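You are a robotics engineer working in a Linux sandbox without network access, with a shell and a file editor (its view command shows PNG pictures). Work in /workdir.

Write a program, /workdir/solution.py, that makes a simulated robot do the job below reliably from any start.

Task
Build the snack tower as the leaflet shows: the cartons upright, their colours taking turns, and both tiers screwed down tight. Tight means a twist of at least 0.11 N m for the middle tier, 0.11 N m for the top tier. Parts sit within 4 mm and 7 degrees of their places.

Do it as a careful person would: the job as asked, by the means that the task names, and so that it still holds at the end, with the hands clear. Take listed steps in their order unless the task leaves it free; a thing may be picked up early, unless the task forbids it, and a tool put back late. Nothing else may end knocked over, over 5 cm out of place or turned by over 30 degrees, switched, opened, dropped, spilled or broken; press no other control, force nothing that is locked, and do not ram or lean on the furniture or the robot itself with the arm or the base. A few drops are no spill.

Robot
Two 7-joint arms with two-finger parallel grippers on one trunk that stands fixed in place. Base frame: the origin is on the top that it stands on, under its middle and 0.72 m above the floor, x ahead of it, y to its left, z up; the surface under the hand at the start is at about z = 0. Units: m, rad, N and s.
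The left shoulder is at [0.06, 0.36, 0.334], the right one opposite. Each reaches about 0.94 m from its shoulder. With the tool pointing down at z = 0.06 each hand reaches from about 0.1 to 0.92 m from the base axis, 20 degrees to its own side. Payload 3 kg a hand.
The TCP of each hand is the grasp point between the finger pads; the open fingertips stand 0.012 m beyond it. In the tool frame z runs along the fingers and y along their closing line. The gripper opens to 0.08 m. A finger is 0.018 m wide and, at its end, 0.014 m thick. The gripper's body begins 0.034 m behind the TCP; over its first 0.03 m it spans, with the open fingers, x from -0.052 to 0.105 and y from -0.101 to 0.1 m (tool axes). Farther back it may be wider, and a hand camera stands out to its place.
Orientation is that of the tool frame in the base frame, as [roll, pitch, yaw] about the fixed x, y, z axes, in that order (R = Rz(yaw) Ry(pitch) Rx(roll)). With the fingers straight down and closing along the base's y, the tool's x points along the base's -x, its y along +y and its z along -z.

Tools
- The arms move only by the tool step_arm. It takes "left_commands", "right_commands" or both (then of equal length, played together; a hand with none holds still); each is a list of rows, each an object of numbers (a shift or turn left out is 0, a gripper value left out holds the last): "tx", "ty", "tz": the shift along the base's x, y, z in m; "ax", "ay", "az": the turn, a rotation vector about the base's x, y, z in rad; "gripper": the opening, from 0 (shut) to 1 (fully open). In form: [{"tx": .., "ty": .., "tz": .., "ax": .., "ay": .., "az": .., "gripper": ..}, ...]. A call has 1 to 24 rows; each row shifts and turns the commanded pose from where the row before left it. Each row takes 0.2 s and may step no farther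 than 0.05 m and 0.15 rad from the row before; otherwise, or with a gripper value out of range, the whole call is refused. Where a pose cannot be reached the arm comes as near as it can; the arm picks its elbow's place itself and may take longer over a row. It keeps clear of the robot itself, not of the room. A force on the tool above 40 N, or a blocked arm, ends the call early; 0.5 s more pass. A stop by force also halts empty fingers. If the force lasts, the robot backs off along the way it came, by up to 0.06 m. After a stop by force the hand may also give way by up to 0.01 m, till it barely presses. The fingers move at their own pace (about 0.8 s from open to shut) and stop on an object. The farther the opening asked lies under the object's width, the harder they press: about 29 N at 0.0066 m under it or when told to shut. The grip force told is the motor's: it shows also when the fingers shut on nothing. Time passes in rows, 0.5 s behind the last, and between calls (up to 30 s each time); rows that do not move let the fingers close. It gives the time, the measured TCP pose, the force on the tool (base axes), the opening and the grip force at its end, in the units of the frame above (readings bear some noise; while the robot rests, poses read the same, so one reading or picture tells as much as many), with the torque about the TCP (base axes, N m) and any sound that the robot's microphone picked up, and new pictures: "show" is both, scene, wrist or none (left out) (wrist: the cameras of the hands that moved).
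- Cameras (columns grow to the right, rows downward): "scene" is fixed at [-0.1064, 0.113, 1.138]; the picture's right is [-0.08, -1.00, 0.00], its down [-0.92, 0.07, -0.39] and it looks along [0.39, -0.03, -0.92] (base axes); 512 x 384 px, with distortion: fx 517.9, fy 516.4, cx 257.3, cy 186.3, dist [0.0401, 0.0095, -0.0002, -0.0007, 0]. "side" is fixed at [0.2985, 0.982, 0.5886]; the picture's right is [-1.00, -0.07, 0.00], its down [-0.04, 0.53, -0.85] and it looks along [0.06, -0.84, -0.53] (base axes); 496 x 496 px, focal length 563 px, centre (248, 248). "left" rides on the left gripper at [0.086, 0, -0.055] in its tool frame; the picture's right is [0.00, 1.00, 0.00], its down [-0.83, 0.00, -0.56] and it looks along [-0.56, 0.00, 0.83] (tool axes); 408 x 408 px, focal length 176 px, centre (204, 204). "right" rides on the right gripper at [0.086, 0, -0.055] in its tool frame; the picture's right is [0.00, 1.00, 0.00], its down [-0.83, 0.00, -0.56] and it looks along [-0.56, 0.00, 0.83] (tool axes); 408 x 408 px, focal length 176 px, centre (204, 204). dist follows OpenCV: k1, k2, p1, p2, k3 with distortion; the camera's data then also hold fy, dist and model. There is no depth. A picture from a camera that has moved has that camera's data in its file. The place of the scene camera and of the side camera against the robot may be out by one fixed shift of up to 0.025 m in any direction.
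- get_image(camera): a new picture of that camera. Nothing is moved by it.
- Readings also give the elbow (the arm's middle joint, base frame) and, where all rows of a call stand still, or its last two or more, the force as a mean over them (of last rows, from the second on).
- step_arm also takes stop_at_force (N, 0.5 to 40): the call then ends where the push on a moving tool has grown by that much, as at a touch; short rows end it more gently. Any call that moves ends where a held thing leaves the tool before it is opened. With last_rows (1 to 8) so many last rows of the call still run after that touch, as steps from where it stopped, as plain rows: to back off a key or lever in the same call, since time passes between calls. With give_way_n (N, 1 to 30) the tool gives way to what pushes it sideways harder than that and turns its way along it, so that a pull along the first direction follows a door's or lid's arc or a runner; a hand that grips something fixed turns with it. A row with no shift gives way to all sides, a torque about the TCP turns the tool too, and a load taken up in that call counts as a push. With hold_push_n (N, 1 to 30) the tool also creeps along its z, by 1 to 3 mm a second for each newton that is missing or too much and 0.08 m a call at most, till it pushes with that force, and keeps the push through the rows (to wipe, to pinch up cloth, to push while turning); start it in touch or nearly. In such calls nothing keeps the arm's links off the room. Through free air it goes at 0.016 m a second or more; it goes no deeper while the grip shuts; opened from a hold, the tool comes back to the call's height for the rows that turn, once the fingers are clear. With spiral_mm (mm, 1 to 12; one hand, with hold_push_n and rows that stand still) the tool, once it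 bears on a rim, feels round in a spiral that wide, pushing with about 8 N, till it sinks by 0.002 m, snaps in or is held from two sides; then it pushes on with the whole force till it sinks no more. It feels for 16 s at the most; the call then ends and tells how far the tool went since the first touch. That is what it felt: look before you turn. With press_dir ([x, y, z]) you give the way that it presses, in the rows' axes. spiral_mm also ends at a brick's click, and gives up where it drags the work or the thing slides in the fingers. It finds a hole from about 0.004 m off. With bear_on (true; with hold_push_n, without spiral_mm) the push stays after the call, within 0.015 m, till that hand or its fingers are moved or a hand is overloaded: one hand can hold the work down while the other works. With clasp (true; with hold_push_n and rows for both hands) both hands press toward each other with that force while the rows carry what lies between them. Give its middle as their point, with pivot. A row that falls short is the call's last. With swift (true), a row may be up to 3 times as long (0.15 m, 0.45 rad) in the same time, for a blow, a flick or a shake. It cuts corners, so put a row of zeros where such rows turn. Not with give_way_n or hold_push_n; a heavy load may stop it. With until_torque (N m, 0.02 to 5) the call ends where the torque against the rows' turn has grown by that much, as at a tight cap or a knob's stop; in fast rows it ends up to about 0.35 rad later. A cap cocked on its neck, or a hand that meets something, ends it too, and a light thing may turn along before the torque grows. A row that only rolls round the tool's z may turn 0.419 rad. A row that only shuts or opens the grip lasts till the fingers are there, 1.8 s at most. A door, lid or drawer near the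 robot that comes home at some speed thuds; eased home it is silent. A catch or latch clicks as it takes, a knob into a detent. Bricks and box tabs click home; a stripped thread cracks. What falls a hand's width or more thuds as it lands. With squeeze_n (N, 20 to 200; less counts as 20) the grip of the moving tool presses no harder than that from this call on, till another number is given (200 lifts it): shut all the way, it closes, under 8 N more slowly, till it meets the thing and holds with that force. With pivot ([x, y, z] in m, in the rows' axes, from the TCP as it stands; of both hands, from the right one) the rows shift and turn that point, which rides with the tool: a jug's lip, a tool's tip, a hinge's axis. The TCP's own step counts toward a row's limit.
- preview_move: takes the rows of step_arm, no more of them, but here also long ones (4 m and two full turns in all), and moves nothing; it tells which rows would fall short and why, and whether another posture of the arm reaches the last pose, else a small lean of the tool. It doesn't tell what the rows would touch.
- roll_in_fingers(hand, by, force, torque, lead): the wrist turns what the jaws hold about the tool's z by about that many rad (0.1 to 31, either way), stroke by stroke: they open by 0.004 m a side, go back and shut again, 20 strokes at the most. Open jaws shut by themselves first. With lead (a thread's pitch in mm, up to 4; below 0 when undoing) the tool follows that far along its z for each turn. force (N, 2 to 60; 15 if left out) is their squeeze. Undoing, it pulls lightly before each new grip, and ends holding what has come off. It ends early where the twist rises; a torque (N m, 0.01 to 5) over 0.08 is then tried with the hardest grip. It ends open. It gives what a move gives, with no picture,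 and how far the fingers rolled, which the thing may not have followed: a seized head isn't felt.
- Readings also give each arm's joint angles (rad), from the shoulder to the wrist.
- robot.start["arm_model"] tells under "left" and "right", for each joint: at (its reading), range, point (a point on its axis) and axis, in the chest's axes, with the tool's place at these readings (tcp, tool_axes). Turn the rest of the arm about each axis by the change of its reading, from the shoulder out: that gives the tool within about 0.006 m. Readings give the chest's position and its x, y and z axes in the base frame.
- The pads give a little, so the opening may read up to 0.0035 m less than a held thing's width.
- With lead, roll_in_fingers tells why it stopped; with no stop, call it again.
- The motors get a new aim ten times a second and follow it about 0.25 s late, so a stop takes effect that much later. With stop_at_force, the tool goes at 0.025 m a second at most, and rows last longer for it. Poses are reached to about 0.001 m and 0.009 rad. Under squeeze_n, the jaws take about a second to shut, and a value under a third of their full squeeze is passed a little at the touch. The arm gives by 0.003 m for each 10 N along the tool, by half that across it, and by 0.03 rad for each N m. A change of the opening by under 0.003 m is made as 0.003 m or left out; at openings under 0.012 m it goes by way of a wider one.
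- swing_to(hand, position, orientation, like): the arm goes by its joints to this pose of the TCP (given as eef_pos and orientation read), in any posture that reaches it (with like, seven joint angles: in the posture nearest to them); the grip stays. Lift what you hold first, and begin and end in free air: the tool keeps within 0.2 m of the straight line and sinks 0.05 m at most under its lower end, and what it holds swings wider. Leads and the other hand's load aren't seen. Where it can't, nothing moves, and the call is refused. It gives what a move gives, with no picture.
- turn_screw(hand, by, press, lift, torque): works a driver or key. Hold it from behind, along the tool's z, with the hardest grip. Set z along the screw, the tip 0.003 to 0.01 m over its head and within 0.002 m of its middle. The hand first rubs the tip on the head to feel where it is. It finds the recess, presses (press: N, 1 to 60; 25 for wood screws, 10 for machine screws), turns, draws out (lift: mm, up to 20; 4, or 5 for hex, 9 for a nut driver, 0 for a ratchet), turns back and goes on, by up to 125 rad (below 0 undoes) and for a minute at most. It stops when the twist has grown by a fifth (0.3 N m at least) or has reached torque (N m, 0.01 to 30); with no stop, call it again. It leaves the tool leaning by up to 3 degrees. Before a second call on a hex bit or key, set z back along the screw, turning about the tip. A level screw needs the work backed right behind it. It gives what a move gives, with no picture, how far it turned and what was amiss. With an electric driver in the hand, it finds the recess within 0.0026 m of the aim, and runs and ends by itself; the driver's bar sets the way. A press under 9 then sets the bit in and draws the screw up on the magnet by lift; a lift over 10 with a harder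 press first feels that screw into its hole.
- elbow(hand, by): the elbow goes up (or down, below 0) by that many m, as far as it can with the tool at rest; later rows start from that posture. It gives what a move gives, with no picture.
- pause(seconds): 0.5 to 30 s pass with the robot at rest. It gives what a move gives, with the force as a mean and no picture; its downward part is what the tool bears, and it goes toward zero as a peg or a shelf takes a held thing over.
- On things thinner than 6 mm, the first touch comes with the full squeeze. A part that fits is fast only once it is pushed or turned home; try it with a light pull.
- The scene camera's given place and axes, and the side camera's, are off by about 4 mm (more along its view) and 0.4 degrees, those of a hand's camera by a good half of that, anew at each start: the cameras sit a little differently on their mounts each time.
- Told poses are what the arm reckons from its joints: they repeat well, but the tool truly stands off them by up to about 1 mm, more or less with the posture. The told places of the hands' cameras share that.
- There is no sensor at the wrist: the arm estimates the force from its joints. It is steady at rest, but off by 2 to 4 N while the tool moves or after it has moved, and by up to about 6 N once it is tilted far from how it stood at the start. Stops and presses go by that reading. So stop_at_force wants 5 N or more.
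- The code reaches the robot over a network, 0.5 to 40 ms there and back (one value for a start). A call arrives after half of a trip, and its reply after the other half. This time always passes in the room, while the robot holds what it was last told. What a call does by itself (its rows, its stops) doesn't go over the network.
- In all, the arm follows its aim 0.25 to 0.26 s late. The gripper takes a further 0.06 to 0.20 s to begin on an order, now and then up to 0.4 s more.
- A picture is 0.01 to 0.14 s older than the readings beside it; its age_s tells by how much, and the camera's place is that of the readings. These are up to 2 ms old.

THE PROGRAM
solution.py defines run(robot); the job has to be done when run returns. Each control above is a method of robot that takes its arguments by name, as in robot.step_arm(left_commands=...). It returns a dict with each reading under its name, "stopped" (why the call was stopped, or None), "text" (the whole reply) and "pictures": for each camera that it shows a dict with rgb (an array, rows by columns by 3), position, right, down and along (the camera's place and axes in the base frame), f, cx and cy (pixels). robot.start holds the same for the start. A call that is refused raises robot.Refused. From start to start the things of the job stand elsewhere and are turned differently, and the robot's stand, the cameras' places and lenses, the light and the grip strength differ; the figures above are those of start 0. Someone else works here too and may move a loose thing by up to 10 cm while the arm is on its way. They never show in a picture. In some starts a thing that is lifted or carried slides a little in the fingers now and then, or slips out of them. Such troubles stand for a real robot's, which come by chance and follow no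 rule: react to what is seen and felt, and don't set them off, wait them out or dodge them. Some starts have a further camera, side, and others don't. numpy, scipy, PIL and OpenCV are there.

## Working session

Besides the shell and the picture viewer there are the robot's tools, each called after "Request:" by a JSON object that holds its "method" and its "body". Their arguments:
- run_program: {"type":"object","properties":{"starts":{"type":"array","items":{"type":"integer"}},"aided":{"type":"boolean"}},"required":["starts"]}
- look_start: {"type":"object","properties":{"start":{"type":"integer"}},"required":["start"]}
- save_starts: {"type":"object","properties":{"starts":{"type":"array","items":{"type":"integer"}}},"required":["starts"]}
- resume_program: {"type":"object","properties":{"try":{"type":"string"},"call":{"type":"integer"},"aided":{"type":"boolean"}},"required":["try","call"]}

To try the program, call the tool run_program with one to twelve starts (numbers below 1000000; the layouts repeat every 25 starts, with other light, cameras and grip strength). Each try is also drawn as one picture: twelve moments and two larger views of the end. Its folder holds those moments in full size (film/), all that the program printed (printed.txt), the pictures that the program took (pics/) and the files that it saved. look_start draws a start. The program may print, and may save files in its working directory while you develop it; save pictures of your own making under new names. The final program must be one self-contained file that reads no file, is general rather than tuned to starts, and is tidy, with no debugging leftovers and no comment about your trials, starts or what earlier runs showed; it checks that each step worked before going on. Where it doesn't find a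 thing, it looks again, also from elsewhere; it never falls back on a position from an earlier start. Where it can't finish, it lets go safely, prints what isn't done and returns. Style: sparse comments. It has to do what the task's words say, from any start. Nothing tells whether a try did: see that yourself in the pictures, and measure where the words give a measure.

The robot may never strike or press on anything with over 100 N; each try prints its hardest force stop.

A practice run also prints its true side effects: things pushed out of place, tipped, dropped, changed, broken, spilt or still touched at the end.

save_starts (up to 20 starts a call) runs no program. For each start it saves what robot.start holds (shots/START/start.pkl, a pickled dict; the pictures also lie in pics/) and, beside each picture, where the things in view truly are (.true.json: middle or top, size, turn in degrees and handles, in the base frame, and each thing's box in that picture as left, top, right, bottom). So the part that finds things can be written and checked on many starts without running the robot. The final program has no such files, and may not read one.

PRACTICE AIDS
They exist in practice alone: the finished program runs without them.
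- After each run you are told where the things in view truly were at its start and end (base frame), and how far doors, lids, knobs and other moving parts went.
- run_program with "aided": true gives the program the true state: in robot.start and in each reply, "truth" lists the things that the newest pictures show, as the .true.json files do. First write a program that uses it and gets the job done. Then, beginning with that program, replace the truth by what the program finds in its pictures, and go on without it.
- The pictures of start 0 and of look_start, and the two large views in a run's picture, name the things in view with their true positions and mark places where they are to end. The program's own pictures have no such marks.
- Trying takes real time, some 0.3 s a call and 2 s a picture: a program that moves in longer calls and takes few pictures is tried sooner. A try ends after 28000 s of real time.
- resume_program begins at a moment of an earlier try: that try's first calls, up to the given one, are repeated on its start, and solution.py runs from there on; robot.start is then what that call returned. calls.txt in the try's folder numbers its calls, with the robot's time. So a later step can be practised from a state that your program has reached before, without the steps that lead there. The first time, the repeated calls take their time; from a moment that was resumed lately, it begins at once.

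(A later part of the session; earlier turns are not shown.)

View /workdir/runs/022_start22/film.png

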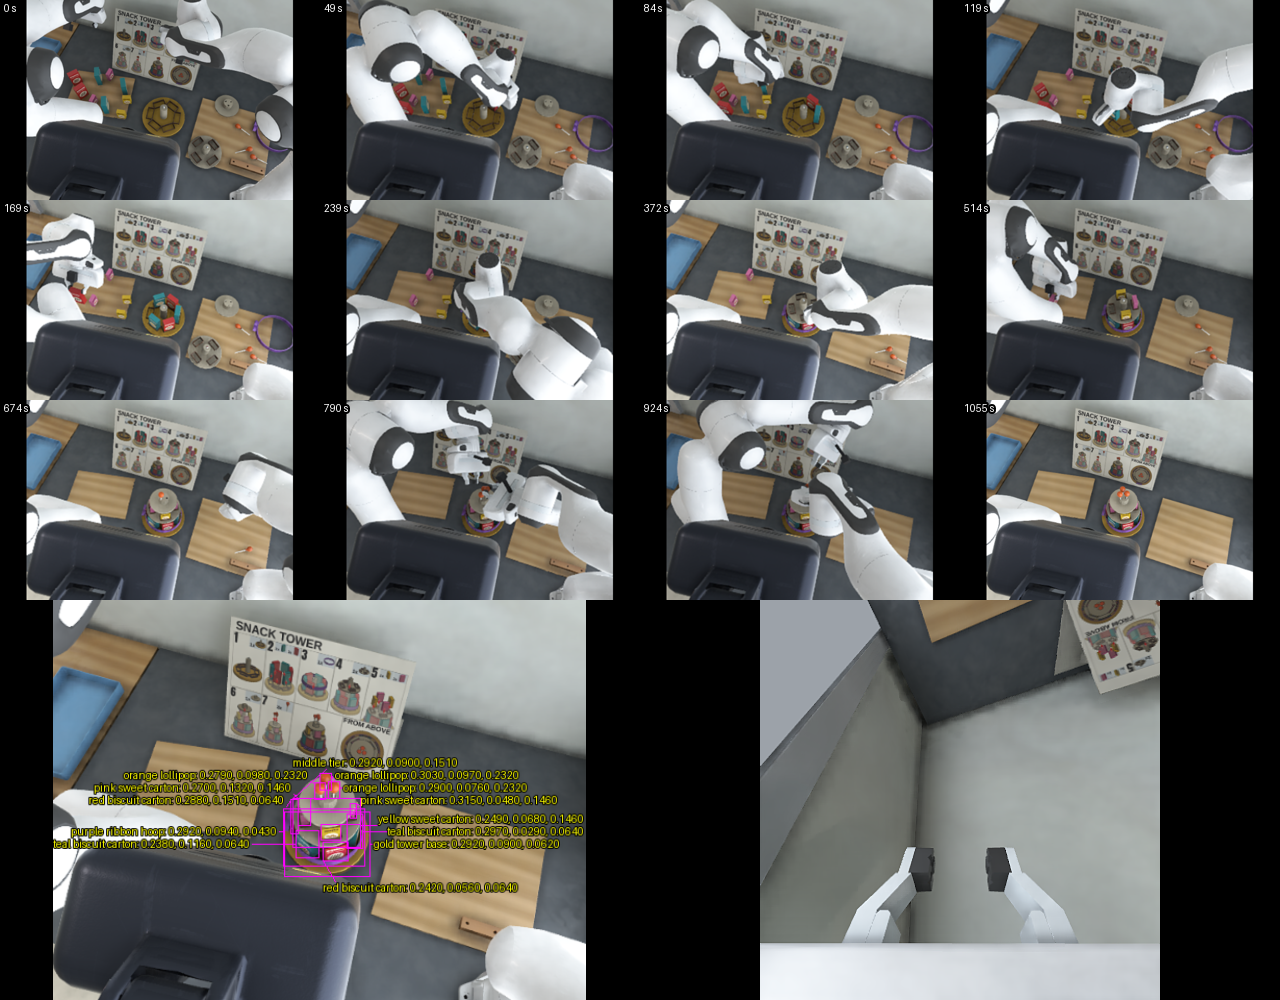

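```bash
cd /workdir && wc -l src/*.py && cat src/s1_geom.py src/s2_models.py
```

```text
   229 src/s1_geom.py
   140 src/s2_models.py
   166 src/s3_vision.py
   327 src/s4_find.py
   114 src/s5_arm.py
   323 src/s6_plan.py
   361 src/s7_scene.py
    99 src/s8_robot.py
   435 src/s9_job.py
  2194 total
"""Builds the snack tower: big cartons, hoop, middle tier, small cartons, top tier, lollipops."""
import contextlib
import copy
import itertools
from collections import namedtuple

import cv2
import numpy as np
from scipy import ndimage
from scipy.spatial.transform import Rotation

# ---------------------------------------------------------------- geometry

DEG = np.pi / 180
UP = np.array([0.0, 0.0, 1.0])
DOWN = np.diag([-1.0, 1.0, -1.0, 1.0])


def turn(axis, angle):
    angle = np.asarray(angle, float)
    i, j = (axis + 1) % 3, (axis + 2) % 3
    T = np.zeros(angle.shape + (4, 4))
    T[..., axis, axis] = T[..., 3, 3] = 1
    T[..., i, i] = T[..., j, j] = np.cos(angle)
    T[..., j, i] = np.sin(angle)
    T[..., i, j] = -T[..., j, i]
    return T


def rx(angle):
    return turn(0, angle)


def ry(angle):
    return turn(1, angle)


def rz(angle):
    return turn(2, angle)


def at(x=0.0, y=0.0, z=0.0):
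    p = np.stack(np.broadcast_arrays(x, y, z), -1)
    T = np.zeros(p.shape[:-1] + (4, 4)) + np.eye(4)
    T[..., :3, 3] = p
    return T


def pos(T):
    return T[..., :3, 3]


def axes(T):
    return T[..., :3, :3]


def placed(T, p):
    T = T.copy()
    T[..., :3, 3] = p
    return T


def inv(T):
    return np.linalg.inv(T)


def apply(T, points):
    return points @ axes(T).swapaxes(-1, -2) + pos(T)[..., None, :]


def norm(v):
    return np.sqrt(np.einsum('...i,...i', v, v))


def unit(v):
    return v / np.maximum(norm(v), 1e-12)[..., None]


def dot(a, b):
    return np.einsum('...i,...i', a, b)


def cross(a, b):
    return a[..., [1, 2, 0]] * b[..., [2, 0, 1]] - a[..., [2, 0, 1]] * b[..., [1, 2, 0]]


def offset(goal, start):
    """Shift and rotation vector, in base axes, from one pose to another."""
    spin = Rotation.from_matrix(axes(goal) @ axes(start).swapaxes(-1, -2)).as_rotvec()
    return np.concatenate([pos(goal) - pos(start), spin], -1)


def nudged(T, step):
    out = placed(T, pos(T) + step[:3])
    out[:3, :3] = Rotation.from_rotvec(step[3:]).as_matrix() @ axes(T)
    return out


def heading(T):
    return np.arctan2(T[..., 1, 0], T[..., 0, 0])


def lean(T):
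    return np.arccos(np.clip(T[..., 2, 2], -1, 1))


def raised(T, by):
    return at(z=by) @ T


def level(T):
    return at(*pos(T)) @ rz(heading(T))


def mesh(*ranges):
    return [g.ravel() for g in np.meshgrid(*ranges, indexing='ij')]


# A solid is a box or a z-cylinder with these half sizes, grown by a radius.
SOLID = np.dtype([('T', float, (4, 4)), ('half', float, 3), ('round', bool), ('grow', float), ('paint', 'U6')])


def box(T, size, paint=''):
    T = T.reshape(-1, 4, 4)
    s = np.zeros(len(T), SOLID)
    s['T'], s['half'], s['paint'] = T, np.array(size) / 2, paint
    return s


def block(x, y, z, paint=''):
    return box(at(np.mean(x), np.mean(y), np.mean(z)), (np.ptp(x), np.ptp(y), np.ptp(z)), paint)


def drum(radius, low, high, paint='', T=np.eye(4)):
    s = box(T @ at(z=(low + high) / 2), (2 * radius, 2 * radius, high - low), paint)
    s['round'] = True
    return s


def ball(centre, radius, paint=''):
    s = box(at(*centre), (0, 0, 0), paint)
    s['grow'] = radius
    return s


def join(*solids):
    return np.concatenate(solids, -1) if solids else np.zeros(0, SOLID)


def moved(solids, T):
    out = np.broadcast_to(solids, T.shape[:-2] + solids.shape[-1:]).copy()
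    out['T'] = T[..., None, :, :] @ solids['T']
    return out


def grown(solids, by):
    out = solids.copy()
    out['grow'] += by
    return out


def nearest_in(s, points):
    R, half = axes(s['T']), s['half']
    p = ((points - pos(s['T']))[:, None] @ R)[:, 0]
    q = np.clip(p, -half, half)
    scale = np.minimum(1, half[:, 0] / np.maximum(norm(p[:, :2]), 1e-9))
    q[:, :2] = np.where(s['round'][:, None], p[:, :2] * scale[:, None], q[:, :2])
    return (R @ q[..., None])[..., 0] + pos(s['T'])


def extent(s, directions):
    local, half = np.abs(directions @ axes(s['T'])), s['half'][:, None]
    flat = np.where(s['round'][:, None], half[..., 0] * norm(local[..., :2]), dot(local[..., :2], half[..., :2]))
    return flat + local[..., 2] * half[..., 2] + s['grow'][:, None]


def gaps(a, b):
    """Lower bounds on the distances of pairs of solids, by separating axes."""
    p = pos(a['T'])
    for _ in range(2):
        q = nearest_in(b, p)
        p = nearest_in(a, q)
    u, v = axes(a['T']).swapaxes(1, 2), axes(b['T']).swapaxes(1, 2)
    crossed = cross(u[:, :, None], v[:, None]).reshape(-1, 9, 3)
    n = unit(np.concatenate([u, v, crossed, (p - q)[:, None], (p - nearest_in(b, p))[:, None]], 1) + 1e-9 * UP)
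    return (np.abs(dot(n, (pos(a['T']) - pos(b['T']))[:, None])) - extent(a, n) - extent(b, n)).max(1)


def clearance(bodies, others, limit=0.02):
    """For each row of solids, its least distance to the others, up to a limit."""
    out = np.full(len(bodies), float(limit))
    flat = bodies.ravel()
    if len(flat) == 0 or len(others) == 0:
        return out
    centres, radii = pos(flat['T']), norm(flat['half']) + flat['grow']
    spans, middles = extent(others, np.eye(3)[None]) + limit, pos(others['T'])
    low, high = (centres - radii[:, None]).min(0), (centres + radii[:, None]).max(0)
    own = extent(flat, np.eye(3)[None])
    pairs = [(np.flatnonzero((np.abs(centres - middles[k]) < own + spans[k]).all(1)), k)
             for k in np.flatnonzero(((middles + spans > low) & (middles - spans < high)).all(1))]
    if not any(len(i) for i, _ in pairs):
        return out
    i, k = np.concatenate([i for i, _ in pairs]), np.concatenate([np.full(len(i), k) for i, k in pairs])
    row = i // bodies.shape[1]
    apart = norm(centres[i] - nearest_in(others[k], centres[i])) - others['grow'][k]
    np.minimum.at(out, row, apart - (flat['half'].min(1) + flat['grow'])[i])
    unsure = (apart - radii[i] < out[row] - 1e-9) & (out[row] > -0.004)
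    if unsure.any():
        np.minimum.at(out, row[unsure], gaps(flat[i[unsure]], others[k[unsure]]))
    return out


def ray_spans(origin, directions, s):
    """Where rays (rows) enter and leave solids (columns); entry > exit is a miss."""
    R, half = axes(s['T']), s['half'] + s['grow'][:, None]
    o = ((origin - pos(s['T']))[:, None] @ R)[:, 0]
    d = (directions @ R).swapaxes(0, 1) + 1e-12
    a, b = (-half - o) / d, (half - o) / d
    enter, leave = np.minimum(a, b).max(2), np.maximum(a, b).min(2)
    is_ball = ~s['half'].any(1)
    curved = s['round'] | is_ball
    keep = np.stack([curved, curved, is_ball], 1)[curved]
    o, d = o[curved] * keep, d[:, curved] * keep
    middle = -dot(o, d) / dot(d, d)
    square = middle ** 2 - (dot(o, o) - half[curved, 0] ** 2) / dot(d, d)
    root = np.sign(square) * np.sqrt(np.abs(square))
    enter[:, curved] = np.maximum(enter[:, curved], middle - root)
    leave[:, curved] = np.minimum(leave[:, curved], middle + root)
    return enter, leave


# ---------------------------------------------------------------- shapes

# A sample of a crease between faces a and b, or of a round side of that radius about the tangent.
EDGE = np.dtype([('p', float, 3), ('tangent', float, 3), ('radius', float), ('a', float, 3), ('b', float, 3),
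                 ('owner', int)])


def sphere_points(n):
    z = (np.arange(n) + 0.5) / n * 2 - 1
    angle = np.arange(n) * 2.399963
    return np.stack([np.sqrt(1 - z * z) * np.cos(angle), np.sqrt(1 - z * z) * np.sin(angle), z], 1)


def edge_samples(solids, step):
    found = []

    def add(p, tangent, radius=0.0, a=(0, 0, 0), b=(0, 0, 0)):
        e = np.zeros(len(p), EDGE)
        R = axes(s['T']).T
        e['p'], e['tangent'], e['a'], e['b'] = apply(s['T'], p), tangent @ R, a @ R, b @ R
        e['radius'], e['owner'] = radius, owner
        found.append(e)

    def spread(half):
        n = int(2 * half / step + 0.3)
        return ((np.arange(n) + 1) / (n + 1) * 2 - 1)[:, None] * half

    eye = np.eye(3)
    for owner, s in enumerate(solids):
        half = s['half']
        if not s['paint']:
            continue
        if not half.any():
            add(np.zeros((48, 3)), sphere_points(48), s['grow'])
        elif s['round']:
            ring = rz(np.linspace(0, 2 * np.pi, max(12, int(6 * half[0] / step + 0.3)), endpoint=False))
            out, along = ring[:, :3, 0], ring[:, :3, 1]
            for sign in (-1, 1):
                add(out * half[0] + sign * half[2] * UP, along, a=out, b=sign * UP)
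                add(spread(half[2]) * UP, sign * UP, half[0])
        else:
            for i, u, v in itertools.product(range(3), (-1, 1), (-1, 1)):
                a, b = u * eye[(i + 1) % 3], v * eye[(i + 2) % 3]
                add(spread(half[i]) * eye[i] + (a + b) * half, eye[i], a=a, b=b)
    return np.concatenate(found)


class Shape:
    def __init__(self, *solids, step=0.003):
        self.solids = join(*solids)
        self.edges = edge_samples(self.solids, step)
        self.radius = norm(self.edges['p']).max() + self.solids['grow'].max()


def around(n):
    return rz(np.arange(n) * 2 * np.pi / n)


def hand_solids(width):
    finger = join(block((-0.009, 0.009), (0, 0.0145), (-0.006, 0.012)),
                  box(at(0, 0.0155, -0.015) @ rx(0.62), (0.021, 0.011, 0.022)),
                  block((-0.0105, 0.0105), (0.003, 0.0265), (-0.036, -0.022)))
    return join(moved(finger, at(y=width / 2)), moved(finger, rz(np.pi) @ at(y=width / 2)),
                block((-0.021, 0.021), (-0.102, 0.102), (-0.11, -0.034)),
                block((-0.053, 0.075), (-0.018, 0.018), (-0.1, -0.047)),
                block((0.068, 0.106), (-0.022, 0.022), (-0.09, -0.046)),
                block((-0.025, 0.025), (-0.095, 0.095), (-0.145, -0.11)),
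                drum(0.05, -0.16, -0.09))


def finger_shape(width, frame):
    lines = np.array([[8.7, 13.5, 9.9, 8.8, 10.0, 10.0], [8.9, 14.4, -4.2, 8.9, 14.3, 8.1],
                      [8.9, 9.0, 8.1, 9.0, 9.3, -3.9], [7.0, 8.2, -5.5, -7.2, 8.6, -5.3],
                      [10.3, 24.5, -21.5, 8.8, 16.6, -7.0], [10.1, 24.9, -32.2, 10.2, 25.1, -23.4],
                      [-9.1, 8.7, -6.9, -10.9, 15.8, -19.1]]).reshape(-1, 2, 3) / 1000 + (0, width / 2, 0)
    lines = apply(frame, np.concatenate([lines[:, ::-1], lines * (1, -1, 1)]))
    shape = Shape(ball((0, 0, -1), 0.001, 'white'))
    shape.edges = np.zeros(len(lines) * 7, EDGE)
    shape.edges['p'] = np.linspace(lines[:, 0], lines[:, 1], 7, axis=1).reshape(-1, 3)
    shape.edges['tangent'] = np.repeat(unit(lines[:, 1] - lines[:, 0]), 7, 0)
    return shape


def hoop_shape():
    shape = Shape(drum(HOOP_RADIUS + 0.0013, 0, HOOP_HEIGHT, 'purple'), step=0.006)
    outer = shape.edges[shape.edges['radius'] == 0]
    inner = outer.copy()
    inner['p'] -= 0.0026 * outer['a']
    inner['a'] *= -1
    shape.edges = np.concatenate([outer, inner])
    shape.edges['owner'] = np.round(np.arctan2(shape.edges['p'][:, 1], shape.edges['p'][:, 0]) / (15 * DEG)) % 24
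    shape.solids = join(box(around(24) @ at(HOOP_RADIUS - 0.0003, 0, HOOP_HEIGHT / 2), (0.002, 0.021, HOOP_HEIGHT), 'purple'),
                        block((-0.024, 0.024), (-0.095, -0.080), (0, HOOP_HEIGHT), 'purple'))
    return shape


def squashed(shape, grasp, share):
    """A soft shape pressed to a share of its size along the closing line of a grasp."""
    out, press = copy.deepcopy(shape), grasp @ np.diag([1, share, 1, 1]) @ inv(grasp)
    out.edges['p'], out.solids['T'][:, :3, 3] = apply(press, shape.edges['p']), apply(press, pos(shape.solids['T']))
    return out


BIG, SMALL = np.array([0.048, 0.022, 0.088]), np.array([0.038, 0.017, 0.056])
CARTONS = {'red': BIG, 'teal': BIG, 'pink': SMALL, 'yellow': SMALL}
TIERS = ('middle', 'top')
BASE_POCKETS = around(6) @ at(0, 0.061, 0.020)
MIDDLE_POCKETS = around(4) @ at(0, 0.048, 0.0045)
POCKET_DEPTH, HOLE_DEPTH = 0.012, 0.020
BASE_SEAT, MIDDLE_SEAT, SCREW = 0.112, 0.066, 0.012
HOLES = around(3) @ at(0, 0.0135, 0.035)
HOOP_RADIUS, HOOP_HEIGHT = 0.080, 0.022
HEAD, STICK = 0.0107, 0.0655
BOARD = 0.008

SHAPES = {name: Shape(box(at(), size, name)) for name, size in CARTONS.items()}
SHAPES['base'] = Shape(drum(0.097, 0.001, 0.018, 'yellow'), drum(0.093, 0, 0.020),
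                       box(BASE_POCKETS @ at(z=0.0055), (0.0548, 0.0283, 0.011), 'brown'),
                       drum(0.016, 0.020, BASE_SEAT, 'beige'), drum(0.004, BASE_SEAT, BASE_SEAT + SCREW))
SHAPES['middle'] = Shape(drum(0.072, 0.0035, 0.0045, 'beige'), drum(0.066, 0, 0.004),
                         box(MIDDLE_POCKETS @ at(z=0.0059), (0.0451, 0.024, 0.0118), 'brown'),
                         drum(0.0147, 0.0045, 0.065, 'beige'), drum(0.004, 0.065, MIDDLE_SEAT + SCREW))
SHAPES['top'] = Shape(drum(0.056, 0.0035, 0.0045, 'beige'), drum(0.050, 0, 0.004), drum(0.020, 0.0045, 0.035, 'beige'),
                      drum(0.0023, -0.0014, -0.0013, 'brown', HOLES))
SHAPES['lollipop'] = Shape(ball((0, 0, 0), HEAD, 'orange'), drum(0.0072, -0.014, -0.004), drum(0.0045, -0.024, -0.014),
                           drum(0.0018, 0.0012 - STICK, -0.022, 'white'), step=0.002)
SHAPES['head'] = Shape(SHAPES['lollipop'].solids[:3])
SHAPES['shaded lollipop'] = Shape(SHAPES['head'].solids, drum(0.0018, 0.0012 - STICK, -0.022, 'plain'), step=0.002)
SHAPES['holder'] = Shape(box(at(z=0.01), (0.0237, 0.14, 0.02), 'plain'),
                         drum(0.0026, 0.0186, 0.0187, 'brown', at(y=np.array([-0.057, 0, 0.057]))))
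SHAPES['hoop'] = hoop_shape()
SHAPES['carton board'] = Shape(box(at(z=BOARD / 2), (0.22, 0.29, BOARD), 'wood'), step=0.012)
SHAPES['parts board'] = Shape(box(at(z=BOARD / 2), (0.30, 0.33, BOARD), 'wood'), step=0.012)
SHAPES['side table'] = Shape(block((-0.2, 0.2), (0, 0.5), (-0.001, 0), 'wood'), step=0.012)
SHAPES['side table'].edges = SHAPES['side table'].edges[SHAPES['side table'].edges['p'][:, 1] < 0.001]
SHAPES['leaflet'] = Shape(block((0, 0.02), (-0.21, 0.21), (-0.001, 0), 'paper'),
                          box(ry(-60 * DEG) @ at(0.15, 0, -0.001), (0.30, 0.42, 0.002), 'paper'), step=0.01)
TABLE_WIDTH = 1.218
```

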